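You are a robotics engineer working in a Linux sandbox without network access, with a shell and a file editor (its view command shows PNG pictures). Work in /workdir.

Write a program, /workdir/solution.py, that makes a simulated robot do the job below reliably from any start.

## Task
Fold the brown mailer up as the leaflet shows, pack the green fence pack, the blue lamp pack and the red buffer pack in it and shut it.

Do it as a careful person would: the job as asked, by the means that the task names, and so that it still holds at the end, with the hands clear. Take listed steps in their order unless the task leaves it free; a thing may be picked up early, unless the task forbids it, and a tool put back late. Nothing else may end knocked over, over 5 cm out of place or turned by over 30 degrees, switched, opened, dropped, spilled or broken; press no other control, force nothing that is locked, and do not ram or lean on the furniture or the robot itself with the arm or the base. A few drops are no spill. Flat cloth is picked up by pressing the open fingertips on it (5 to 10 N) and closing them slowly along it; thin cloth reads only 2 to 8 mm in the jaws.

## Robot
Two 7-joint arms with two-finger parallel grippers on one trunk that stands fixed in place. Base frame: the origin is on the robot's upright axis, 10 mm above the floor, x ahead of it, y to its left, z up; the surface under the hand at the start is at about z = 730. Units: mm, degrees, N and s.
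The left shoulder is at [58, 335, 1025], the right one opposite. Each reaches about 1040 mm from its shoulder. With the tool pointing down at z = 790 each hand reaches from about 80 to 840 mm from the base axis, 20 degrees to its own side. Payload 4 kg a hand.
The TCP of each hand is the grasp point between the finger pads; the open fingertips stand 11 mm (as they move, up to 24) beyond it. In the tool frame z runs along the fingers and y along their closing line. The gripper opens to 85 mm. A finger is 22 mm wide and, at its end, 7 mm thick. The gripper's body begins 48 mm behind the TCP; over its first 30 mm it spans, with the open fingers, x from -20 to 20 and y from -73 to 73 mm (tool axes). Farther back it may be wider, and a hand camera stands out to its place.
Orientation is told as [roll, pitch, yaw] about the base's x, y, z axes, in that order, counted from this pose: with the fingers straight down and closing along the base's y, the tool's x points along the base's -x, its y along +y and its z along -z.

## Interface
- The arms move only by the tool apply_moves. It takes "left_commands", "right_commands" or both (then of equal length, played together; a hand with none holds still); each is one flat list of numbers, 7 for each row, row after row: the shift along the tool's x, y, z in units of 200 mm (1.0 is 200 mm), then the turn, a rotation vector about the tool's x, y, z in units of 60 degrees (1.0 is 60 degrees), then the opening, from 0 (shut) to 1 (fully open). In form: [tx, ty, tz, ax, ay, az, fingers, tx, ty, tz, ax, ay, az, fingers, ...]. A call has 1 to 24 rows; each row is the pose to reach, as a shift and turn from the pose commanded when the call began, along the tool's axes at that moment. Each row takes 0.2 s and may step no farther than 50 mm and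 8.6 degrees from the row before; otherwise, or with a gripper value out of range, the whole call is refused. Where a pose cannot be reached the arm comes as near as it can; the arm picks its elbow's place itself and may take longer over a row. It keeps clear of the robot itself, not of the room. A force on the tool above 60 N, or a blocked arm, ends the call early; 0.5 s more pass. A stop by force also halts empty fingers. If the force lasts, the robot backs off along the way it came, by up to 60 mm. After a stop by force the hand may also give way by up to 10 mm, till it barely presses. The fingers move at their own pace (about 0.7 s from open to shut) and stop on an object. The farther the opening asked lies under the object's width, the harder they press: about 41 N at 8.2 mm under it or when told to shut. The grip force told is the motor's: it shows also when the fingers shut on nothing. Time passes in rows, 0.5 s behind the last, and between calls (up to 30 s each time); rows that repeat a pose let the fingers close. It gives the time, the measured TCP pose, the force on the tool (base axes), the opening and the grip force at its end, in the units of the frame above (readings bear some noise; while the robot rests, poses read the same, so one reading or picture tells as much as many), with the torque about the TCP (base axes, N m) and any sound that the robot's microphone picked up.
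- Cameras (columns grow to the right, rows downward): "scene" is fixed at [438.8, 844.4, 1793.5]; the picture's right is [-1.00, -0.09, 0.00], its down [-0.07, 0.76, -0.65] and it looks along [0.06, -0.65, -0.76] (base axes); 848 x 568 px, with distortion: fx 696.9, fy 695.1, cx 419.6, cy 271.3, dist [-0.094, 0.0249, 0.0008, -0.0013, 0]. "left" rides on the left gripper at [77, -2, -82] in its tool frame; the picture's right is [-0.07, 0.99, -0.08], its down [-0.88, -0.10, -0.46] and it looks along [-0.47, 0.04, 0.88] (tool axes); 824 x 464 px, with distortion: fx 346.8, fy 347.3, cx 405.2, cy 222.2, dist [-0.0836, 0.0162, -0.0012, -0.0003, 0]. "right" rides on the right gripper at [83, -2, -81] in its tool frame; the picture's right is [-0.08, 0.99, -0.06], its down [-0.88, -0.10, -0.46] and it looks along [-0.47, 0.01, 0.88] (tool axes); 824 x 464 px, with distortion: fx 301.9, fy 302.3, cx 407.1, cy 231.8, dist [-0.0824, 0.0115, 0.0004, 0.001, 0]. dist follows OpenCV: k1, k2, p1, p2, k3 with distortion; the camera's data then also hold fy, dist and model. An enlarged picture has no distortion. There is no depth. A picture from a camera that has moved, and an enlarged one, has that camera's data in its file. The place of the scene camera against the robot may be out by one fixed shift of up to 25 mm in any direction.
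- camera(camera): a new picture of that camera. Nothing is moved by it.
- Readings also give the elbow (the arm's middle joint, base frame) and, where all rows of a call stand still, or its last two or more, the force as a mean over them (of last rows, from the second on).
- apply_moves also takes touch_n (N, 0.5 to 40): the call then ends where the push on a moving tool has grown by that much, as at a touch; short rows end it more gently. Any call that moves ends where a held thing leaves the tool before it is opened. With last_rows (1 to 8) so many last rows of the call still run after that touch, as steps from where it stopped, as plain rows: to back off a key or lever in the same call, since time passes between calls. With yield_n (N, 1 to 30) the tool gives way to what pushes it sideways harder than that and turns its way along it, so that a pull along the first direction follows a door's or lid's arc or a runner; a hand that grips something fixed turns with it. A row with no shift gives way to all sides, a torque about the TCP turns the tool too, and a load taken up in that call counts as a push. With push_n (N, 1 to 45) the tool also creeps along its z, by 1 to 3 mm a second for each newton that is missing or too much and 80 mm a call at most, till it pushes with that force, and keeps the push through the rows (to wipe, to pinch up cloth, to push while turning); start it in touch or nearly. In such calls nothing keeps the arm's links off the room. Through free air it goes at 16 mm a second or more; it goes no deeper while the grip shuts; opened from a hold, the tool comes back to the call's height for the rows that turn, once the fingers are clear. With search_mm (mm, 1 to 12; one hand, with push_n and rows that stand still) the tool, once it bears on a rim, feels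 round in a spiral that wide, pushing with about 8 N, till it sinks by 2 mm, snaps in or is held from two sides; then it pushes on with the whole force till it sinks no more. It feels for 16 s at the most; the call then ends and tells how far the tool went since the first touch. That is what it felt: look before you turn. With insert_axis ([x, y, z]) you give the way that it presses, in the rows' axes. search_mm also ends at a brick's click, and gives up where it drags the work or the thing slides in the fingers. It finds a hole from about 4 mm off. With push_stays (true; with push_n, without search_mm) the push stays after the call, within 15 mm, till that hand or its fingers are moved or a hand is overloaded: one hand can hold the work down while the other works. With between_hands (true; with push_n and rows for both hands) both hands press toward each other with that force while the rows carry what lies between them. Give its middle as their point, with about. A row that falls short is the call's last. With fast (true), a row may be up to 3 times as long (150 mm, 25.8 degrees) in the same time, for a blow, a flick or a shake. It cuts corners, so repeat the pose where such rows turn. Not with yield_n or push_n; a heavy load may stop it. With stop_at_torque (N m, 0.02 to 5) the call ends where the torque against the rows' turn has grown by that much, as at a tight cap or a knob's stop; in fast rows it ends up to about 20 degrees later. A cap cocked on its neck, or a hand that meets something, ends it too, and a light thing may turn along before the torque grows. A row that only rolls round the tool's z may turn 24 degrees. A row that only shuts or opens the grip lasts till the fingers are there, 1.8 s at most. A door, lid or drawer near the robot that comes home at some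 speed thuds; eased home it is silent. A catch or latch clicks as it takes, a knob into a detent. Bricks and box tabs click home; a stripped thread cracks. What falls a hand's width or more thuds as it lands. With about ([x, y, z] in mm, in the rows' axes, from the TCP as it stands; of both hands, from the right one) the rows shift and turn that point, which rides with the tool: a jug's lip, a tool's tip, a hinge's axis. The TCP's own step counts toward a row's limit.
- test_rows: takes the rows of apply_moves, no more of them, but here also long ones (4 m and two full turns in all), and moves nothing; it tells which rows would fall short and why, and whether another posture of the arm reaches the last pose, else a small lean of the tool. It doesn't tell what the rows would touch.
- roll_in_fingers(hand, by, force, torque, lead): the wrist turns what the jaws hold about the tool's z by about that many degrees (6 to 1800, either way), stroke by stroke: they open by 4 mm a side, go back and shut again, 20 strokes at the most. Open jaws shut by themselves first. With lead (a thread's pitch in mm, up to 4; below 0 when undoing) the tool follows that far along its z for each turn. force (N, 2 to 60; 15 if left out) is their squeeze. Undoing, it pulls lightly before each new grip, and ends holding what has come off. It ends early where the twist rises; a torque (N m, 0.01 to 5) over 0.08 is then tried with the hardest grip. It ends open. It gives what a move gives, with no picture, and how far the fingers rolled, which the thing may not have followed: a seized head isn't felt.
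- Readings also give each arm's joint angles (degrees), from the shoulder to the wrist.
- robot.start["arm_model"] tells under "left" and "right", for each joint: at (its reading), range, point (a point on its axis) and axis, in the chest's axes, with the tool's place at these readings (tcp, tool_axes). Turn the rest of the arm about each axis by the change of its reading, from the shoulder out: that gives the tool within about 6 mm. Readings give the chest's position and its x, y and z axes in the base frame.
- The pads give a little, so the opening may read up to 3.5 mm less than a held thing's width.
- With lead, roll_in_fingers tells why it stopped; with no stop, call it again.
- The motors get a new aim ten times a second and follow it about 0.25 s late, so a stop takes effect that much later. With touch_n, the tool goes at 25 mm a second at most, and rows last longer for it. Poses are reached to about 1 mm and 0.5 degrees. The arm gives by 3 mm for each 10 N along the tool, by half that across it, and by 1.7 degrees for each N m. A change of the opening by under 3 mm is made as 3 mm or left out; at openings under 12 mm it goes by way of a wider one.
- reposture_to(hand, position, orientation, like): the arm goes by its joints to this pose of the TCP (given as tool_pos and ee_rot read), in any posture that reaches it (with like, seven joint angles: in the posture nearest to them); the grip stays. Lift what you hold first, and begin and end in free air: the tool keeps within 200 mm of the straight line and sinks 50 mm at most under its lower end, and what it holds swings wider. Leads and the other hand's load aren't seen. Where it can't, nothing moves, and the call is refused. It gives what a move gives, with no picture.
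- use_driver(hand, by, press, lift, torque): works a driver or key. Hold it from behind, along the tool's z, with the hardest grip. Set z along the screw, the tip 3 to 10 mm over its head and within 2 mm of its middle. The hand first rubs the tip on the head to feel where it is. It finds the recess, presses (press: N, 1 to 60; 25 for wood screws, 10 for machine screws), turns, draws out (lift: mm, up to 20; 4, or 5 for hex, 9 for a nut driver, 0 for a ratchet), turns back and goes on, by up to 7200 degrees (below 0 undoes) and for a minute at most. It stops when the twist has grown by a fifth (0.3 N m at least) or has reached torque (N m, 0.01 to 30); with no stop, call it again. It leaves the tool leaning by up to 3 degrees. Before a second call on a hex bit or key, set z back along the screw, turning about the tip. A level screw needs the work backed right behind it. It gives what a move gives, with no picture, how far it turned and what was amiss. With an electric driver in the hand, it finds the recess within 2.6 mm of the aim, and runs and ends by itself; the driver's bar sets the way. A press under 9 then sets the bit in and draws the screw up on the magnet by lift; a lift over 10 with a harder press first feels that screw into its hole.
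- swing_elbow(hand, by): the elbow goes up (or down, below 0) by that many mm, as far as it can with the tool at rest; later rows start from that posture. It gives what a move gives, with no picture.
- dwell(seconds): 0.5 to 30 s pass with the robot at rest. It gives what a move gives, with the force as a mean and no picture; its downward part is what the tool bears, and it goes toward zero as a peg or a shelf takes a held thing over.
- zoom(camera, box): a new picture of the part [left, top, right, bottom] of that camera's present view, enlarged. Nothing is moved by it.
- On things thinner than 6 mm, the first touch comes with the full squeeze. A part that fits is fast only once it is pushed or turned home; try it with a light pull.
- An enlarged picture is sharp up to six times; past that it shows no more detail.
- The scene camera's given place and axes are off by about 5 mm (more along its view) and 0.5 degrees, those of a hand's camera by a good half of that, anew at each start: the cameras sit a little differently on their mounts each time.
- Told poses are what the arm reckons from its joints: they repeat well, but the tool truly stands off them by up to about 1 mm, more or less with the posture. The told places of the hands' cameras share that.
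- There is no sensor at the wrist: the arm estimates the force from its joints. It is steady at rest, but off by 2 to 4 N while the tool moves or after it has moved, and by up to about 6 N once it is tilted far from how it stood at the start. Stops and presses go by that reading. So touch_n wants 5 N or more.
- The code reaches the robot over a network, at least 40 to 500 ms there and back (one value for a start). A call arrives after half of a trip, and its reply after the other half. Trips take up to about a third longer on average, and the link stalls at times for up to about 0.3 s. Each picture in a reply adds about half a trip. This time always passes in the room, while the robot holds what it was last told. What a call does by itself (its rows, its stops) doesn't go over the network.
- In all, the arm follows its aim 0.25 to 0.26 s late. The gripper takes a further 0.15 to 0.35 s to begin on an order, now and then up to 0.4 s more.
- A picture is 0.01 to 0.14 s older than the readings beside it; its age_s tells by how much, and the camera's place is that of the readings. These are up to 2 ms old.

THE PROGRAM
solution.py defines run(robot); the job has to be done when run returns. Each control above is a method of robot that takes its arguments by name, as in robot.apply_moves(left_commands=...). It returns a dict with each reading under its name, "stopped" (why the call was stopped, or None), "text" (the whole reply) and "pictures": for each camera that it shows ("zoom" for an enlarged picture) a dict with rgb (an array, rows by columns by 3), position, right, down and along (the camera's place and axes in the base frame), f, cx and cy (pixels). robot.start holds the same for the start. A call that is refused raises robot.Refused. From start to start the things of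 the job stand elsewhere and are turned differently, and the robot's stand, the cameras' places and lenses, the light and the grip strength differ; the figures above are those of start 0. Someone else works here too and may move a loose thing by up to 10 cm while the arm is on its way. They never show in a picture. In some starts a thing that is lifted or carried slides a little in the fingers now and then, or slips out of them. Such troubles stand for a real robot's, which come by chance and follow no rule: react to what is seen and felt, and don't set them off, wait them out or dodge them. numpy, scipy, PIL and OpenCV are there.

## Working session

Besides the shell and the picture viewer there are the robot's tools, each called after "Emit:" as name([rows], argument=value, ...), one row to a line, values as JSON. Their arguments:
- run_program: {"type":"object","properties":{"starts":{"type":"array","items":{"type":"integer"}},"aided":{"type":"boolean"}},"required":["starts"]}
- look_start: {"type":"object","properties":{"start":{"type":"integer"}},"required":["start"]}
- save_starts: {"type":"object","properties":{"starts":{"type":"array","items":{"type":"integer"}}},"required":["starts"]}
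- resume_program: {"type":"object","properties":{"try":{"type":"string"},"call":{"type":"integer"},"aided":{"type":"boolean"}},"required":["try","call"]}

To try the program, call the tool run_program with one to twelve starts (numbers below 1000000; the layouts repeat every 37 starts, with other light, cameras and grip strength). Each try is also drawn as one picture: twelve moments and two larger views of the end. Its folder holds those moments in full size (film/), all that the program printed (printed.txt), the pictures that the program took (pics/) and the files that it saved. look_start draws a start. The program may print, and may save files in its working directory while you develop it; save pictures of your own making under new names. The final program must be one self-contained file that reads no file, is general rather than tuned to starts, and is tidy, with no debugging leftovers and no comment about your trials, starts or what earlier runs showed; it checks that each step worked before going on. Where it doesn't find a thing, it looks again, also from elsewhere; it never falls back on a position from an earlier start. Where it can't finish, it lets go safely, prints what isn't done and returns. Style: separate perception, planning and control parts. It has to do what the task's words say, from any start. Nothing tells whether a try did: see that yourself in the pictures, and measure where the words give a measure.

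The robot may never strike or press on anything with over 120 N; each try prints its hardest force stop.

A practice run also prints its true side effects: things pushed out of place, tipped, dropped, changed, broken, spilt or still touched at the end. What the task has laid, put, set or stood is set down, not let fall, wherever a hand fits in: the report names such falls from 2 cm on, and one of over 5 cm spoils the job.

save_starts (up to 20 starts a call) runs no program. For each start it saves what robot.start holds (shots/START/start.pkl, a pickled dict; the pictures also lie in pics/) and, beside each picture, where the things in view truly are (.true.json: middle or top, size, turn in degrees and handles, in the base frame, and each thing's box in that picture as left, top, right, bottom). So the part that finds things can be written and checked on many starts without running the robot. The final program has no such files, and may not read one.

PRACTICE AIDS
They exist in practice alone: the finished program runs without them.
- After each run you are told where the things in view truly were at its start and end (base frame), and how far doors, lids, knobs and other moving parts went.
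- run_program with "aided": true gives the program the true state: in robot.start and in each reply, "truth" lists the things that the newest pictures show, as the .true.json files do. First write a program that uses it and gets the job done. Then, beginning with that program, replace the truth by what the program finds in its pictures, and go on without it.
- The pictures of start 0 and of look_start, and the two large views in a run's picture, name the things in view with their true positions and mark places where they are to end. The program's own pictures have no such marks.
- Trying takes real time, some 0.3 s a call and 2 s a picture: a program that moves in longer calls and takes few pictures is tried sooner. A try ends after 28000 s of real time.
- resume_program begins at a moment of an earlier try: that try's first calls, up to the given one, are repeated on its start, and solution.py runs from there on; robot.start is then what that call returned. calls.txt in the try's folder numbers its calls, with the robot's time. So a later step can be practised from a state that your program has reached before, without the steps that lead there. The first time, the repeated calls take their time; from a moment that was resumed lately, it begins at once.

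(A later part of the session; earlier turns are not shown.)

Emit:
run_program(starts=[12,13,14,15,16,17], aided=true)

```text
start 12: the program ran to its end; ended at 838 s after 425 calls; force stops 0; side effects: none; picture: runs/073_start12/film.png
truly, at the start (base frame, mm): brown mailer middle [528.0, -101.0, 742.0], turned -81.0 degrees; green fence pack middle [407.0, -437.0, 750.0], turned 92.0 degrees; brown mailer inside top [532.0, -100.0, 744.0], turned -81.0 degrees; blue lamp pack middle [450.0, 268.0, 748.0], turned 82.0 degrees; red buffer pack middle [560.0, 218.0, 749.0], turned -90.0 degrees; brown mailer right outer wall middle [550.0, -248.0, 742.0], turned to 0.0 degrees (shut 90.0, open 0.0); brown mailer right front ear middle [449.0, -253.0, 742.0], turned to -0.0 degrees (shut 90.0, open 0.0); brown mailer right wall top middle [556.0, -287.0, 742.0], turned to 0.0 degrees (shut 90.0, open 0.0); brown mailer front wall middle [428.0, -116.0, 742.0], turned to 0.0 degrees (shut 90.0, open 0.0); brown mailer right inner wall middle [562.0, -325.0, 742.0], turned to 0.0 degrees (shut 90.0, open 0.0); brown mailer left inner wall middle [494.0, 123.0, 742.0], turned to 0.0 degrees (shut 90.0, open 0.0); brown mailer right back ear middle [648.0, -223.0, 742.0], turned to 0.0 degrees (shut 90.0, open 0.0); brown mailer left wall top middle [500.0, 85.0, 742.0], turned to 0.0 degrees (shut 90.0, open 0.0); brown mailer left outer wall middle [506.0, 46.0, 742.0], turned to 0.0 degrees (shut 90.0, open 0.0); brown mailer back wall middle [629.0, -86.0, 742.0], turned to -0.0 degrees (shut 90.0, open 0.0); blue plug middle [594.0, 331.0, 747.0], turned 37.0 degrees
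truly, at the end (base frame, mm): brown mailer left wall top middle [491.0, 77.0, 814.0], turned to 93.0 degrees (shut 90.0, open 0.0); brown mailer right wall top middle [484.0, -142.0, 814.0], turned to 93.3 degrees (shut 90.0, open 0.0); brown mailer right outer wall middle [484.0, -145.0, 778.0], turned to 89.6 degrees (shut 90.0, open 0.0); brown mailer left outer wall middle [491.0, 80.0, 778.0], turned to 89.6 degrees (shut 90.0, open 0.0); brown mailer right lid wing middle [486.0, -132.0, 785.0], turned to 93.1 degrees (shut 90.0, open 0.0); brown mailer left lid wing middle [492.0, 67.0, 785.0], turned to 93.2 degrees (shut 90.0, open 0.0); brown mailer right inner wall middle [485.0, -138.0, 778.0], turned to 86.2 degrees (shut 90.0, open 0.0); brown mailer left inner wall middle [491.0, 73.0, 778.0], turned to 86.4 degrees (shut 90.0, open 0.0); brown mailer lid middle [488.0, -33.0, 812.0], turned to 91.0 degrees (shut 90.0, open 0.0); blue plug middle [594.0, 331.0, 747.0], turned 37.0 degrees; brown mailer back wall middle [553.0, -35.0, 778.0], turned to 91.1 degrees (shut 90.0, open 0.0); brown mailer tuck flap middle [424.0, -31.0, 777.0], turned to 88.7 degrees (shut 90.0, open 0.0); brown mailer front wall middle [421.0, -31.0, 778.0], turned to 89.3 degrees (shut 90.0, open 0.0); yellow plug middle [663.0, 366.0, 747.0], turned -74.0 degrees; red plug middle [689.0, 374.0, 748.0], turned 118.0 degrees; green plug middle [757.0, 379.0, 747.0], turned -147.0 degrees
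truly, parts that move: brown mailer right outer wall turns from 90 (shut) to 0 (open) degrees: 0 at the start, 0 to 90.3 on the way, 89.6 at the end; brown mailer right front ear turns from 90 (shut) to 0 (open) degrees: -0 at the start, -14.4 to 152.9 on the way, 89.6 at the end; brown mailer right wall top turns from 90 (shut) to 0 (open) degrees: 0 at the start, 0 to 99.2 on the way, 93.3 at the end; brown mailer front wall turns from 90 (shut) to 0 (open) degrees: 0 at the start, 0 to 142 on the way, 89.3 at the end; brown mailer right inner wall turns from 90 (shut) to 0 (open) degrees: 0 at the start, -0.1 to 99.3 on the way, 86.2 at the end; brown mailer left inner wall turns from 90 (shut) to 0 (open) degrees: 0 at the start, 0 to 99.3 on the way, 86.4 at the end; brown mailer right back ear turns from 90 (shut) to 0 (open) degrees: 0 at the start, -8.2 to 151 on the way, 89.6 at the end; brown mailer left wall top turns from 90 (shut) to 0 (open) degrees: 0 at the start, 0 to 99.1 on the way, 93 at the end
x=527 y=-101 yaw=-82 L=224 W=132 H=72 [-0.6  0.3 -0.3 -0.6 -0.8 -0.3]
 1a@44 F=84 ; 2a@69 B=46 lid~1 lw=7 rw=1 ; 3a@82 B=80 lid=1 ; 4a@89 ; 4a@102 B=77 x=488 y=-83 yaw=-90 ; 5a@119 F=78 B=74 lfe=90 lbe=88 ; 6a@135 rfe=91 rbe=90 ; 7a@154 F=83 lo=40 ; 8a@174 ro=41 ; 9a@181 ; 9a@194 x=489 y=-24 yaw=-90 ; 10a@209 B=81 ; 10a@241 F=91 B=89 lo=90 lt=94 li=86 click; 11a@269 F~89 B=89 ro=90 rt=95 ri=85 click; 12a@294 ; 13a@317 ; 14a@341 ; 15a@365 lid~-1 tuck=59 ; 16a@382 lw=93 ; 17a@400 rw=93 ; 18a@425 lid=91(+22) tuck=89 ;The mailer is folded, packed and shut.

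start 13: the program ran to its end; ended at 825 s after 414 calls; force stops 0; side effects: none; picture: runs/073_start13/film.png
truly, at the start (base frame, mm): brown mailer middle [536.0, -72.0, 735.0], turned -105.0 degrees; green fence pack middle [547.0, 315.0, 742.0], turned -104.0 degrees; brown mailer inside top [540.0, -73.0, 736.0], turned -105.0 degrees; blue lamp pack middle [646.0, 261.0, 742.0], turned -70.0 degrees; red buffer pack middle [414.0, -382.0, 741.0], turned -137.0 degrees; brown mailer left inner wall middle [588.0, 127.0, 735.0], turned to 0.0 degrees (shut 90.0, open 0.0); brown mailer right outer wall middle [503.0, -199.0, 735.0], turned to 0.0 degrees (shut 90.0, open 0.0); brown mailer right wall top middle [493.0, -235.0, 735.0], turned to 0.0 degrees (shut 90.0, open 0.0); brown mailer left wall top middle [578.0, 92.0, 735.0], turned to 0.0 degrees (shut 90.0, open 0.0); brown mailer right inner wall middle [484.0, -270.0, 735.0], turned to 0.0 degrees (shut 90.0, open 0.0); brown mailer right back ear middle [596.0, -214.0, 735.0], turned to 0.0 degrees (shut 90.0, open 0.0); brown mailer left front ear middle [475.0, 71.0, 735.0], turned to -0.0 degrees (shut 90.0, open 0.0); brown mailer right front ear middle [414.0, -167.0, 735.0], turned to -0.0 degrees (shut 90.0, open 0.0); brown mailer left outer wall middle [569.0, 56.0, 735.0], turned to 0.0 degrees (shut 90.0, open 0.0); brown mailer back wall middle [629.0, -96.0, 735.0], turned to -0.0 degrees (shut 90.0, open 0.0); brown mailer front wall middle [444.0, -48.0, 735.0], turned to 0.0 degrees (shut 90.0, open 0.0)
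truly, at the end (base frame, mm): brown mailer left wall top middle [518.0, 70.0, 802.0], turned to 93.6 degrees (shut 90.0, open 0.0); brown mailer right wall top middle [522.0, -121.0, 803.0], turned to 80.6 degrees (shut 90.0, open 0.0); brown mailer left outer wall middle [518.0, 73.0, 769.0], turned to 89.6 degrees (shut 90.0, open 0.0); brown mailer left lid wing middle [520.0, 60.0, 775.0], turned to 93.0 degrees (shut 90.0, open 0.0); brown mailer right outer wall middle [522.0, -124.0, 769.0], turned to 89.7 degrees (shut 90.0, open 0.0); brown mailer right lid wing middle [523.0, -111.0, 775.0], turned to 93.3 degrees (shut 90.0, open 0.0); brown mailer left inner wall middle [518.0, 66.0, 769.0], turned to 85.8 degrees (shut 90.0, open 0.0); brown mailer right inner wall middle [522.0, -117.0, 770.0], turned to 98.7 degrees (shut 90.0, open 0.0); brown mailer lid middle [521.0, -26.0, 800.0], turned to 91.0 degrees (shut 90.0, open 0.0); brown mailer back wall middle [582.0, -24.0, 769.0], turned to 91.1 degrees (shut 90.0, open 0.0); brown mailer tuck flap middle [461.0, -27.0, 767.0], turned to 88.6 degrees (shut 90.0, open 0.0); brown mailer front wall middle [458.0, -27.0, 768.0], turned to 89.2 degrees (shut 90.0, open 0.0); blue plug middle [728.0, 407.0, 740.0], turned 93.0 degrees; yellow plug middle [776.0, 396.0, 740.0], turned -174.0 degrees; green t-shirt middle [643.0, -566.0, 764.0], its own corners (two of the hem, then the upper outer ends) [[722.0, -575.0, 735.0], [650.0, -571.0, 735.0], [612.0, -461.0, 734.0], [684.0, -652.0, 734.0]], the middle of its top edge [565.0, -530.0, 738.0], 20% lying open; red plug middle [810.0, 381.0, 740.0], turned 81.0 degrees
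truly, parts that move: brown mailer left inner wall turns from 90 (shut) to 0 (open) degrees: 0 at the start, -0.1 to 95.8 on the way, 85.8 at the end; brown mailer right outer wall turns from 90 (shut) to 0 (open) degrees: 0 at the start, 0 to 90.4 on the way, 89.7 at the end; brown mailer right wall top turns from 90 (shut) to 0 (open) degrees: 0 at the start, 0 to 84.1 on the way, 80.6 at the end; brown mailer left wall top turns from 90 (shut) to 0 (open) degrees: 0 at the start, 0 to 99.2 on the way, 93.6 at the end; brown mailer right inner wall turns from 90 (shut) to 0 (open) degrees: 0 at the start, 0 to 107.5 on the way, 98.7 at the end; brown mailer right back ear turns from 90 (shut) to 0 (open) degrees: 0 at the start, -6.6 to 152.1 on the way, 89.6 at the end; brown mailer left front ear turns from 90 (shut) to 0 (open) degrees: -0 at the start, -12.5 to 150.2 on the way, 89.5 at the end; brown mailer right front ear turns from 90 (shut) to 0 (open) degrees: -0 at the start, -12.5 to 150.7 on the way, 89.6 at the end
x=537 y=-72 yaw=-105 L=196 W=124 H=67 [ 0.8 -0.2  0.5  0.4  0.2  0.1]
 1a@44 F=83 ; 2a@70 B=47 lid~2 lw=1 rw=6 ; 3a@84 B=80 lid=1 ; 4a@91 ; 4a@104 B=77 x=501 y=-29 yaw=-90 ; 5a@121 F=77 B=73 lfe=90 lbe=89 ; 6a@137 rfe=89 rbe=90 ; 7a@155 F=83 lo=41 ; 8a@175 ro=41 ; 10a@190 B=80 ; 10a@231 F=91 B=89 ro=90 rt=83 ri~90 click; 11a@259 F~89 B=89 lo=90 lt=94 li=85 click; 12a@284 ; 13a@307 ; 14a@330 ; 15a@354 lid~-1 tuck=60 ; 16a@371 lw=93 ; 17a@389 rw=93 ; 18a@414 lid=91(+6) tuck=89 ;The mailer is folded, packed and shut.

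start 14: the program ran to its end; ended at 806 s after 405 calls; force stops 0; side effects: none; picture: runs/073_start14/film.png
truly, at the start (base frame, mm): brown mailer middle [518.0, -63.0, 732.0], turned -53.0 degrees; green fence pack middle [470.0, 298.0, 738.0], turned 96.0 degrees; brown mailer inside top [522.0, -60.0, 733.0], turned -53.0 degrees; blue lamp pack middle [502.0, -393.0, 739.0], turned 109.0 degrees; red buffer pack middle [384.0, 255.0, 738.0], turned -103.0 degrees; brown mailer right front ear middle [518.0, -219.0, 732.0], turned to -0.0 degrees (shut 90.0, open 0.0); brown mailer right outer wall middle [599.0, -170.0, 732.0], turned to 0.0 degrees (shut 90.0, open 0.0); brown mailer front wall middle [442.0, -120.0, 732.0], turned to 0.0 degrees (shut 90.0, open 0.0); brown mailer right wall top middle [622.0, -200.0, 732.0], turned to 0.0 degrees (shut 90.0, open 0.0); brown mailer right inner wall middle [644.0, -229.0, 732.0], turned to 0.0 degrees (shut 90.0, open 0.0); brown mailer left lid wing middle [601.0, 142.0, 732.0], turned to 0.0 degrees (shut 90.0, open 0.0); brown mailer left back ear middle [518.0, 93.0, 732.0], turned to 0.0 degrees (shut 90.0, open 0.0); blue plug middle [539.0, 387.0, 737.0], turned 73.0 degrees; red plug middle [553.0, 392.0, 737.0], turned 8.0 degrees; brown mailer right back ear middle [669.0, -106.0, 732.0], turned to 0.0 degrees (shut 90.0, open 0.0); brown mailer left inner wall middle [393.0, 103.0, 732.0], turned to 0.0 degrees (shut 90.0, open 0.0)
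truly, at the end (base frame, mm): brown mailer left wall top middle [507.0, 51.0, 799.0], turned to 90.9 degrees (shut 90.0, open 0.0); brown mailer right wall top middle [504.0, -143.0, 799.0], turned to 92.5 degrees (shut 90.0, open 0.0); brown mailer left outer wall middle [507.0, 54.0, 766.0], turned to 89.6 degrees (shut 90.0, open 0.0); brown mailer right outer wall middle [504.0, -147.0, 766.0], turned to 89.6 degrees (shut 90.0, open 0.0); brown mailer left lid wing middle [508.0, 41.0, 772.0], turned to 93.0 degrees (shut 90.0, open 0.0); brown mailer right lid wing middle [506.0, -134.0, 772.0], turned to 93.3 degrees (shut 90.0, open 0.0); brown mailer left inner wall middle [507.0, 47.0, 766.0], turned to 88.5 degrees (shut 90.0, open 0.0); brown mailer right inner wall middle [504.0, -140.0, 766.0], turned to 86.9 degrees (shut 90.0, open 0.0); brown mailer lid middle [506.0, -46.0, 797.0], turned to 91.1 degrees (shut 90.0, open 0.0); brown mailer back wall middle [567.0, -47.0, 766.0], turned to 91.1 degrees (shut 90.0, open 0.0); blue plug middle [539.0, 387.0, 737.0], turned 73.0 degrees; brown mailer front wall middle [444.0, -45.0, 765.0], turned to 89.3 degrees (shut 90.0, open 0.0); brown mailer tuck flap middle [447.0, -45.0, 765.0], turned to 88.6 degrees (shut 90.0, open 0.0); red plug middle [553.0, 392.0, 737.0], turned 8.0 degrees; yellow plug middle [571.0, 435.0, 737.0], turned 133.0 degrees; green t-shirt middle [724.0, -524.0, 762.0], its own corners (two of the hem, then the upper outer ends) [[802.0, -510.0, 732.0], [731.0, -527.0, 732.0], [663.0, -432.0, 732.0], [788.0, -594.0, 732.0]], the middle of its top edge [638.0, -512.0, 735.0], 20% lying open
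truly, parts that move: brown mailer right front ear turns from 90 (shut) to 0 (open) degrees: -0 at the start, -18 to 152.5 on the way, 89.5 at the end; brown mailer right outer wall turns from 90 (shut) to 0 (open) degrees: 0 at the start, 0 to 90.3 on the way, 89.6 at the end; brown mailer front wall turns from 90 (shut) to 0 (open) degrees: 0 at the start, 0 to 143 on the way, 89.3 at the end; brown mailer right wall top turns from 90 (shut) to 0 (open) degrees: 0 at the start, 0 to 99.4 on the way, 92.5 at the end; brown mailer right inner wall turns from 90 (shut) to 0 (open) degrees: 0 at the start, -0.2 to 99 on the way, 86.9 at the end; brown mailer left lid wing turns from 90 (shut) to 0 (open) degrees: 0 at the start, 0 to 156.2 on the way, 93 at the end; brown mailer left back ear turns from 90 (shut) to 0 (open) degrees: 0 at the start, -7.1 to 147.8 on the way, 89.6 at the end; brown mailer right back ear turns from 90 (shut) to 0 (open) degrees: 0 at the start, -7.1 to 151.6 on the way, 89.6 at the end
x=517 y=-63 yaw=-53 L=201 W=124 H=68 [-0.6  0.2  0.1  0.   1.   0.8]
 1a@44 F=85 ; 2a@69 B=46 lid=1 lw=13 rw~2 ; 3a@82 B=80 lid=1 ; 4a@89 ; 4a@102 x=498 y=-45 yaw=-90 ; 5a@119 F=78 B=74 lfe=89 lbe=88 ; 6a@135 rfe=91 rbe=90 ; 7a@154 F=83 lo=41 ; 8a@174 ro=41 ; 10a@189 B=81 ; 10a@221 F=90 B=88 lo=90 lt=91 li~91 click; 11a@249 F~88 B=89 ro=90 rt=94 ri=86 click; 12a@274 ; 13a@298 ; 14a@322 ; 15a@346 lid~-3 tuck=60 ; 16a@364 lw=93 ; 17a@382 rw=93 ; 18a@405 lid=91(+8) tuck=89 ;The mailer is folded, packed and shut.

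start 15: the program ran to its end; ended at 329 s after 166 calls; force stops 0; side effects: none; picture: runs/073_start15/film.png
truly, at the start (base frame, mm): brown mailer middle [508.0, -9.0, 744.0], turned -111.0 degrees; green fence pack middle [467.0, -374.0, 751.0], turned 99.0 degrees; brown mailer inside top [512.0, -10.0, 746.0], turned -111.0 degrees; blue lamp pack middle [510.0, 301.0, 750.0], turned -112.0 degrees; red buffer pack middle [408.0, 262.0, 751.0], turned 72.0 degrees; brown mailer left front ear middle [465.0, 155.0, 744.0], turned to -0.0 degrees (shut 90.0, open 0.0); brown mailer left wall top middle [578.0, 172.0, 744.0], turned to 0.0 degrees (shut 90.0, open 0.0); brown mailer left outer wall middle [563.0, 133.0, 744.0], turned to 0.0 degrees (shut 90.0, open 0.0); brown mailer left inner wall middle [592.0, 211.0, 744.0], turned to 0.0 degrees (shut 90.0, open 0.0); brown mailer right outer wall middle [454.0, -151.0, 744.0], turned to -0.0 degrees (shut 90.0, open 0.0); brown mailer right wall top middle [439.0, -190.0, 744.0], turned to 0.0 degrees (shut 90.0, open 0.0); brown mailer right front ear middle [366.0, -102.0, 744.0], turned to -0.0 degrees (shut 90.0, open 0.0); brown mailer right inner wall middle [424.0, -229.0, 744.0], turned to 0.0 degrees (shut 90.0, open 0.0); brown mailer left back ear middle [650.0, 84.0, 744.0], turned to 0.0 degrees (shut 90.0, open 0.0); brown mailer right back ear middle [552.0, -173.0, 744.0], turned to 0.0 degrees (shut 90.0, open 0.0); brown mailer front wall middle [414.0, 27.0, 744.0], turned to 0.0 degrees (shut 90.0, open 0.0)
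truly, at the end (base frame, mm): brown mailer middle [509.0, -6.0, 744.0], turned -110.0 degrees; green fence pack middle [467.0, -374.0, 751.0], turned 99.0 degrees; brown mailer inside top [513.0, -8.0, 746.0], turned -110.0 degrees; blue lamp pack middle [510.0, 301.0, 750.0], turned -112.0 degrees; red buffer pack middle [408.0, 262.0, 751.0], turned 72.0 degrees; brown mailer right lid wing middle [554.0, -162.0, 878.0], turned to 7.1 degrees (shut 90.0, open 0.0); brown mailer tuck flap middle [627.0, -50.0, 969.0], turned to -0.8 degrees (shut 90.0, open 0.0); brown mailer left lid wing middle [648.0, 82.0, 877.0], turned to 1.1 degrees (shut 90.0, open 0.0); brown mailer right back ear middle [529.0, -161.0, 780.0], turned to -0.9 degrees (shut 90.0, open 0.0); brown mailer left front ear middle [508.0, 111.0, 787.0], turned to 89.4 degrees (shut 90.0, open 0.0); brown mailer lid middle [603.0, -41.0, 877.0], turned to 0.7 degrees (shut 90.0, open 0.0); brown mailer left back ear middle [590.0, 81.0, 788.0], turned to 88.8 degrees (shut 90.0, open 0.0); brown mailer left inner wall middle [591.0, 214.0, 744.0], turned to -0.1 degrees (shut 90.0, open 0.0); brown mailer left wall top middle [577.0, 175.0, 744.0], turned to 0.1 degrees (shut 90.0, open 0.0); brown mailer right wall top middle [441.0, -188.0, 744.0], turned to 0.0 degrees (shut 90.0, open 0.0); brown mailer right inner wall middle [427.0, -227.0, 744.0], turned to -0.0 degrees (shut 90.0, open 0.0)
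truly, parts that move: brown mailer left front ear turns from 90 (shut) to 0 (open) degrees: -0 at the start, -13.5 to 150.2 on the way, 89.4 at the end; brown mailer left wall top turns from 90 (shut) to 0 (open) degrees: 0 at the start, 0 to 2.6 on the way, 0.1 at the end; brown mailer left outer wall turns from 90 (shut) to 0 (open) degrees: 0 at the start, 0 to 2.1 on the way, 0 at the end; brown mailer left inner wall turns from 90 (shut) to 0 (open) degrees: 0 at the start, -0.2 to 1.2 on the way, -0.1 at the end; brown mailer right outer wall turns from 90 (shut) to 0 (open) degrees: -0 at the start, -0.1 to 0.6 on the way, 0 at the end; brown mailer right wall top turns from 90 (shut) to 0 (open) degrees: 0 at the start, 0 to 0 on the way, 0 at the end; brown mailer right front ear turns from 90 (shut) to 0 (open) degrees: -0 at the start, -13.5 to -0 on the way, -0.8 at the end; brown mailer right inner wall turns from 90 (shut) to 0 (open) degrees: 0 at the start, 0 to 0 on the way, -0 at the end
x=508 y=-9 yaw=-111 L=226 W=124 H=78 [-0.3 -0.1 -0.3  0.1  0.7  0.4]
 1a@41 F=84 ; 2a@66 F=80 B=45 lid=1 lw~2 rw=7 ; 3a@79 B=80 lid=0 ; 4a@86 ; 5a@104 F=78 B=74 lfe=89 lbe=89 ;   ! 108 right hand OOR: row 7 (row 7: joint 4 at its end (1 is at the shoulder); short by 10.0 mm and 1.0 degrees)
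   ! 109 right hand OOR: row 1 (row 1: joint 4 at its end (1 is at the shoulder); short by 10.0 mm and 1.0 degrees)
  interrupted: the right hand fell short
 6a@115 rfe~-3 rbe=-1 ; 6a@122 ;   ! 125 right hand OOR: row 7 (row 7: joint 4 at its end (1 is at the shoulder); short by 10.0 mm and 1.0 degrees)
   ! 126 right hand OOR: row 1 (row 1: joint 4 at its end (1 is at the shoulder); short by 9.0 mm and 1.0 degrees)
  interrupted: the right hand fell short
 6b@132 rfe~0 rbe=-1 ; 6b@139 ;   ! 142 right hand OOR: row 7 (row 7: joint 4 at its end (1 is at the shoulder); short by 9.0 mm and 1.0 degrees)
   ! 143 right hand OOR: row 1 (row 1: joint 4 at its end (1 is at the shoulder); short by 8.0 mm and 1.0 degrees)
  interrupted: the right hand fell short
 6c@149 rfe~0 rbe=-1 ; 6c@156 ;   ! 159 right hand OOR: row 7 (row 7: joint 4 at its end (1 is at the shoulder); short by 10.0 mm and 1.0 degrees)
   ! 160 right hand OOR: row 1 (row 1: joint 4 at its end (1 is at the shoulder); short by 9.0 mm and 1.0 degrees)
  interrupted: the right hand fell short
 6d@166 rfe~0 rbe=-1 ;Not done: fold the right ears in, lift the left wall, lift the right wall, square the mailer up, lock one side wall, lock the other side wall, put the

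start 16: the program ran to its end; ended at 825 s after 423 calls; force stops 0; side effects: none; picture: runs/073_start16/film.png
truly, at the start (base frame, mm): brown mailer middle [549.0, 49.0, 732.0], turned -76.0 degrees; green fence pack middle [419.0, 350.0, 739.0], turned -96.0 degrees; brown mailer inside top [553.0, 51.0, 734.0], turned -76.0 degrees; blue lamp pack middle [500.0, 401.0, 739.0], turned -84.0 degrees; red buffer pack middle [514.0, -265.0, 739.0], turned -104.0 degrees; blue plug middle [610.0, 452.0, 737.0], turned 33.0 degrees; brown mailer left inner wall middle [497.0, 261.0, 732.0], turned to 0.0 degrees (shut 90.0, open 0.0); brown mailer right front ear middle [484.0, -103.0, 732.0], turned to -0.0 degrees (shut 90.0, open 0.0); brown mailer front wall middle [452.0, 26.0, 732.0], turned to 0.0 degrees (shut 90.0, open 0.0); brown mailer left wall top middle [506.0, 224.0, 732.0], turned to 0.0 degrees (shut 90.0, open 0.0); brown mailer right outer wall middle [582.0, -88.0, 732.0], turned to 0.0 degrees (shut 90.0, open 0.0); yellow plug middle [638.0, 518.0, 738.0], turned 119.0 degrees; brown mailer right wall top middle [591.0, -125.0, 732.0], turned to 0.0 degrees (shut 90.0, open 0.0); brown mailer left outer wall middle [515.0, 187.0, 732.0], turned to 0.0 degrees (shut 90.0, open 0.0); red plug middle [683.0, 502.0, 737.0], turned 141.0 degrees; brown mailer right inner wall middle [600.0, -162.0, 732.0], turned to 0.0 degrees (shut 90.0, open 0.0)
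truly, at the end (base frame, mm): brown mailer left wall top middle [514.0, 129.0, 802.0], turned to 93.3 degrees (shut 90.0, open 0.0); brown mailer right wall top middle [512.0, -78.0, 802.0], turned to 93.3 degrees (shut 90.0, open 0.0); brown mailer left outer wall middle [514.0, 132.0, 767.0], turned to 89.6 degrees (shut 90.0, open 0.0); brown mailer right outer wall middle [512.0, -82.0, 767.0], turned to 89.6 degrees (shut 90.0, open 0.0); brown mailer left lid wing middle [515.0, 119.0, 774.0], turned to 92.9 degrees (shut 90.0, open 0.0); brown mailer right lid wing middle [513.0, -69.0, 774.0], turned to 93.7 degrees (shut 90.0, open 0.0); brown mailer left inner wall middle [514.0, 125.0, 767.0], turned to 86.1 degrees (shut 90.0, open 0.0); brown mailer right inner wall middle [512.0, -75.0, 767.0], turned to 86.1 degrees (shut 90.0, open 0.0); brown mailer lid middle [513.0, 25.0, 800.0], turned to 91.0 degrees (shut 90.0, open 0.0); brown mailer back wall middle [577.0, 24.0, 767.0], turned to 91.1 degrees (shut 90.0, open 0.0); brown mailer tuck flap middle [450.0, 26.0, 766.0], turned to 88.7 degrees (shut 90.0, open 0.0); brown mailer front wall middle [447.0, 26.0, 767.0], turned to 89.3 degrees (shut 90.0, open 0.0); blue plug middle [610.0, 452.0, 737.0], turned 33.0 degrees; yellow plug middle [638.0, 518.0, 738.0], turned 119.0 degrees; red plug middle [683.0, 502.0, 737.0], turned 141.0 degrees; green t-shirt middle [734.0, -469.0, 763.0], its own corners (two of the hem, then the upper outer ends) [[813.0, -460.0, 732.0], [742.0, -473.0, 732.0], [680.0, -374.0, 732.0], [794.0, -543.0, 732.0]], the middle of its top edge [650.0, -452.0, 736.0], 20% lying open
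truly, parts that move: brown mailer left inner wall turns from 90 (shut) to 0 (open) degrees: 0 at the start, 0 to 100.5 on the way, 86.1 at the end; brown mailer right front ear turns from 90 (shut) to 0 (open) degrees: -0 at the start, -17.2 to 152.4 on the way, 89.6 at the end; brown mailer front wall turns from 90 (shut) to 0 (open) degrees: 0 at the start, 0 to 142.7 on the way, 89.3 at the end; brown mailer left wall top turns from 90 (shut) to 0 (open) degrees: 0 at the start, 0 to 99.1 on the way, 93.3 at the end; brown mailer right outer wall turns from 90 (shut) to 0 (open) degrees: 0 at the start, 0 to 90.3 on the way, 89.6 at the end; brown mailer right wall top turns from 90 (shut) to 0 (open) degrees: 0 at the start, 0 to 99.4 on the way, 93.3 at the end; brown mailer left outer wall turns from 90 (shut) to 0 (open) degrees: 0 at the start, 0 to 90.3 on the way, 89.6 at the end; brown mailer right inner wall turns from 90 (shut) to 0 (open) degrees: 0 at the start, -0.1 to 99.6 on the way, 86.1 at the end
x=549 y=50 yaw=-76 L=213 W=130 H=70 [-0.1  0.9 -0.8 -0.2 -0.3  0.3]
 1a@44 F=85 ; 2a@70 B=46 lid~1 lw=6 rw=1 ; 3a@84 B=81 lid=0 ; 4a@91 ; 4a@104 B=78 x=549 y=47 yaw=-90 ; 5a@121 F=78 B=75 lfe=90 lbe=88 ; 6a@137 rfe=91 rbe=90 ; 7a@156 F=83 lo=41 ; 8a@175 ro=41 ; 9a@182 ; 9a@195 x=509 y=27 yaw=-90 ; 10a@210 B=81 ; 10a@244 F=90 B=89 lo=90 lt=93 li~92 click; 11a@272 F~88 B=89 ro=90 rt=95 ri=85 click; 12a@295 ; 13a@319 ; 14a@341 ; 15a@365 lid~-2 tuck=60 ; 16a@382 lw=93 ; 17a@400 rw=94 ; 18a@423 lid=91(+9) tuck=89 ;The mailer is folded, packed and shut.

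start 17: the program ran to its end; ended at 890 s after 428 calls; force stops 0; side effects: none; picture: runs/073_start17/film.png
truly, at the start (base frame, mm): brown mailer middle [382.0, -165.0, 734.0], turned -80.0 degrees; green fence pack middle [392.0, 198.0, 741.0], turned -137.0 degrees; brown mailer inside top [386.0, -164.0, 735.0], turned -80.0 degrees; blue lamp pack middle [318.0, -463.0, 741.0], turned 86.0 degrees; red buffer pack middle [503.0, 160.0, 740.0], turned 79.0 degrees; brown mailer right wall top middle [413.0, -335.0, 734.0], turned to 0.0 degrees (shut 90.0, open 0.0); brown mailer left inner wall middle [345.0, 41.0, 734.0], turned to 0.0 degrees (shut 90.0, open 0.0); brown mailer right outer wall middle [406.0, -299.0, 734.0], turned to -0.0 degrees (shut 90.0, open 0.0); brown mailer right inner wall middle [419.0, -370.0, 734.0], turned to 0.0 degrees (shut 90.0, open 0.0); brown mailer left back ear middle [451.0, -23.0, 734.0], turned to 0.0 degrees (shut 90.0, open 0.0); brown mailer right back ear middle [496.0, -273.0, 734.0], turned to 0.0 degrees (shut 90.0, open 0.0); brown mailer left wall top middle [351.0, 5.0, 734.0], turned to 0.0 degrees (shut 90.0, open 0.0); brown mailer left lid wing middle [545.0, -17.0, 734.0], turned to 0.0 degrees (shut 90.0, open 0.0); brown mailer left outer wall middle [358.0, -31.0, 734.0], turned to -0.0 degrees (shut 90.0, open 0.0); brown mailer right front ear middle [313.0, -306.0, 734.0], turned to -0.0 degrees (shut 90.0, open 0.0); blue plug middle [597.0, 247.0, 739.0], turned 43.0 degrees
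truly, at the end (base frame, mm): brown mailer left wall top middle [492.0, 44.0, 800.0], turned to 93.4 degrees (shut 90.0, open 0.0); brown mailer right wall top middle [498.0, -155.0, 800.0], turned to 92.1 degrees (shut 90.0, open 0.0); brown mailer left outer wall middle [492.0, 48.0, 767.0], turned to 89.6 degrees (shut 90.0, open 0.0); brown mailer right outer wall middle [498.0, -158.0, 767.0], turned to 89.6 degrees (shut 90.0, open 0.0); brown mailer left lid wing middle [493.0, 35.0, 774.0], turned to 93.2 degrees (shut 90.0, open 0.0); brown mailer right lid wing middle [499.0, -146.0, 774.0], turned to 93.2 degrees (shut 90.0, open 0.0); brown mailer left inner wall middle [492.0, 40.0, 767.0], turned to 86.0 degrees (shut 90.0, open 0.0); brown mailer right inner wall middle [497.0, -151.0, 767.0], turned to 87.2 degrees (shut 90.0, open 0.0); blue plug middle [597.0, 247.0, 739.0], turned 43.0 degrees; brown mailer lid middle [495.0, -55.0, 798.0], turned to 91.1 degrees (shut 90.0, open 0.0); yellow plug middle [642.0, 282.0, 739.0], turned 122.0 degrees; red plug middle [662.0, 263.0, 739.0], turned 136.0 degrees; brown mailer back wall middle [555.0, -54.0, 767.0], turned to 91.1 degrees (shut 90.0, open 0.0); brown mailer front wall middle [433.0, -57.0, 767.0], turned to 89.2 degrees (shut 90.0, open 0.0); brown mailer tuck flap middle [436.0, -57.0, 766.0], turned to 88.6 degrees (shut 90.0, open 0.0); green plug middle [720.0, 281.0, 739.0], turned 93.0 degrees
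truly, parts that move: brown mailer right wall top turns from 90 (shut) to 0 (open) degrees: 0 at the start, 0 to 99.2 on the way, 92.1 at the end; brown mailer left inner wall turns from 90 (shut) to 0 (open) degrees: 0 at the start, 0 to 99.2 on the way, 86 at the end; brown mailer right outer wall turns from 90 (shut) to 0 (open) degrees: -0 at the start, -0 to 90.4 on the way, 89.6 at the end; brown mailer right inner wall turns from 90 (shut) to 0 (open) degrees: 0 at the start, 0 to 99.7 on the way, 87.2 at the end; brown mailer left back ear turns from 90 (shut) to 0 (open) degrees: 0 at the start, -9.1 to 149.1 on the way, 89.5 at the end; brown mailer right back ear turns from 90 (shut) to 0 (open) degrees: 0 at the start, -7 to 151 on the way, 89.5 at the end; brown mailer left wall top turns from 90 (shut) to 0 (open) degrees: 0 at the start, 0 to 99.4 on the way, 93.4 at the end; brown mailer left lid wing turns from 90 (shut) to 0 (open) degrees: 0 at the start, 0 to 156.4 on the way, 93.2 at the end
x=381 y=-164 yaw=-80 L=206 W=123 H=66 [-0.6  0.6  0.2  0.2  0.7  0.6]
 1a@43 F=84 ; 2a@68 B=47 lid~3 lw=1 rw=10 ; 3a@82 B=80 lid=1 ; 4a@89 ; 4a@103 B=77 x=481 y=-144 yaw=-90 ; 5a@121 F=77 B=74 lfe=89 lbe=89 ; 6a@138 rfe=90 rbe=90 ; 7a@157 F=83 lo=41 ; 8a@177 ro=41 ; 9a@184 ; 9a@196 x=481 y=-63 yaw=-90 ; 10a@211 B=81 ; 10a@244 F=90 B=89 ro=90 rt=93 ri~90 click; 11a@271 F~89 B=89 lo=90 lt=94 li=85 click; 12a@296 ; 13a@321 ; 14a@346 ; 15a@370 lid~-2 tuck=59 ; 16a@387 lw=93 ; 17a@405 rw=93 ; 18a@428 lid=91(+7) tuck=89 ;The mailer is folded, packed and shut.
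```

```bash
cd /workdir && wc -l src/* && cat src/00_head*
```

```text
  138 src/00_head.py
  250 src/10_perception.py
  162 src/11_perception.py
  659 src/20_planning.py
  159 src/30_control.py
  198 src/40_job.py
 1566 total
"""Fold a roll-end mailer from its flat blank, put three packs in it and shut it.

The file has five parts: geometry, perception, planning, control and the job itself.
Lengths are in mm, angles in degrees and forces in N.

The mailer's frame has its origin on the table under the middle of the floor panel, with u along
the front wall (to the right), v toward the lid and z up.  A side is -1 (left) or +1 (right).
"""
import re
from collections import namedtuple
from contextlib import suppress
from functools import lru_cache, partial
from itertools import product

import cv2
import numpy as np
from scipy.optimize import least_squares
from scipy.spatial.transform import Rotation

# ======================================================================================
# Geometry
# ======================================================================================

U, V, Z = np.eye(3)
SIDES = (-1, 1)
HAND = {-1: "left", 1: "right"}
WALLS = {"front": -1, "back": 1}
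OPEN = 85.0           # full opening of the jaws
REACH = 880           # farther from the base axis than this, a hand cannot pick anything up
CAMERA = np.array([80, 0, -82])   # about where a hand camera sits in the tool frame
SQUARE = -90          # yaw of a mailer whose front wall faces the robot

CARD = 3.0            # thickness of the card
WALL_TOP = 7.2        # width of the strip on top of a side wall
EAR_INSET = 3.3       # from the side crease in to the ears' creases
WING_INSET = 11.3     # from the side crease in to the wings' creases
LID_SHORT = 3.7       # the lid is this much shorter than the floor is wide
TUCK_SHORT = 6.3      # the tuck flap is this much shorter than the walls are high
WING_SHORT = 9.0      # and so is a wing
EAR_SHORT = 4.3       # an ear ends this far from the middle of its side
PACK_HEIGHT = 16.5    # about how thick a pack is


def sin(degrees):
    return np.sin(np.radians(degrees))


def cos(degrees):
    return np.cos(np.radians(degrees))


def unit(vector):
    return np.asarray(vector, float) / np.linalg.norm(vector)


def rot(axis, degrees):
    """Rotation matrix about a unit axis."""
    return cv2.Rodrigues(np.asarray(axis, float) * np.radians(degrees))[0]


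def turn_of(matrix):
    """Rotation vector of a matrix, in degrees."""
    return Rotation.from_matrix(matrix).as_rotvec(degrees=True)


def tip_length(gap):
    """How far the fingertips stand beyond the TCP at this opening."""
    return np.sqrt(57.15 ** 2 - (0.4875 * gap - 4.9) ** 2) - 32.94


# A hand's TCP, its axes, its opening and the force that its fingertips are to exert there.
Pose = namedtuple("Pose", "p R gap push", defaults=(np.zeros(3),))
Panel = namedtuple("Panel", "parent hinge axis outline")


@lru_cache(maxsize=8)
def blank_panels(length, width, height):
    """The convex panels of the flat blank by name, each after the one it hangs on."""
    a, b, h = length / 2, width / 2, height
    panels = {}

    def add(name, parent, hinge, outward, sideways, corners):
        hinge = np.array([*hinge, CARD / 2])
        outline = np.array([hinge + out * outward + across * sideways for out, across in corners])
        panels[name] = Panel(parent, hinge, np.cross(outward, Z), outline)

    def mirrored(*corners):
        return list(corners) + [(out, -across) for out, across in reversed(corners)]

    wall, lid, deep = a - EAR_INSET, a - WING_INSET, width - LID_SHORT
    tuck, ear, wing = h - TUCK_SHORT, b - EAR_SHORT, h - WING_SHORT
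    add("floor", None, (0, -b), V, U, mirrored((0, a), (width, a)))
    add("front", "floor", (0, -b), -V, U, mirrored((0, wall), (h - 0.5, wall)))
    add("back", "floor", (0, b), V, U, mirrored((0, wall), (h, wall)))
    add("lid", "back", (0, b + h), V, U, mirrored((0, lid), (deep, lid)))
    add("tuck", "lid", (0, b + h + deep), V, U,
        mirrored((0, lid - 4.2), (tuck - 16.5, lid - 4.9), (tuck - 5, lid - 9.9), (tuck, lid - 21.4)))
    for k, side in HAND.items():
        for name, s in WALLS.items():
            add(f"{side} {name} ear", name, (k * wall, s * b), k * U, s * V,
                [(0, 2), (ear, 2), (ear, h - 18.3), (0.56 * ear, h - 4.6), (0, h - 2.3)])
        add(f"{side} outer", "floor", (k * a, 0), k * U, V, mirrored((0, b + 1.4), (h, b + 1.4)))
        add(f"{side} top", f"{side} outer", (k * (a + h), 0), k * U, V, mirrored((0, b + 1.4), (WALL_TOP, b + 1.4)))
        add(f"{side} inner", f"{side} top", (k * (a + h + WALL_TOP), 0), k * U, V,
            mirrored((0, b - 2.8), (h - 2.3, b - 5.8)))
        add(f"{side} wing", "lid", (k * lid, b + h), k * U, V,
            [(0, 2.4), (0.3 * wing, 0.045 * width), (0.65 * wing, 0.18 * width), (wing, 0.43 * width),
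             (wing, 0.74 * width), (0, deep - 5.6)])
    return panels


def ear_keys(k):
    return [f"{HAND[k]} {wall} ear" for wall in WALLS]


def side_keys(k):
    return [f"{HAND[k]} {part}" for part in ("outer", "top", "inner")]


def flat_mailer(**values):
    """A mailer's state: its place (x, y, z, yaw), its size (L, W, H) and each crease's angle."""
    return {**dict.fromkeys(blank_panels(values["L"], values["W"], values["H"]), 0.0), **values}


def posed_panels(state):
    """The outline and the normal of each panel in the base frame."""
    placed = {None: (rot(Z, state["yaw"]), np.array([state["x"], state["y"], state["z"]]))}
    posed = {}
    for name, panel in blank_panels(state["L"], state["W"], state["H"]).items():
        turn, shift = placed[panel.parent]
        if state[name]:
            fold = rot(panel.axis, state[name])
            turn, shift = turn @ fold, shift + turn @ (panel.hinge - fold @ panel.hinge)
        placed[name] = turn, shift
        posed[name] = panel.outline @ turn.T + shift, turn[:, 2]
    return posed
```

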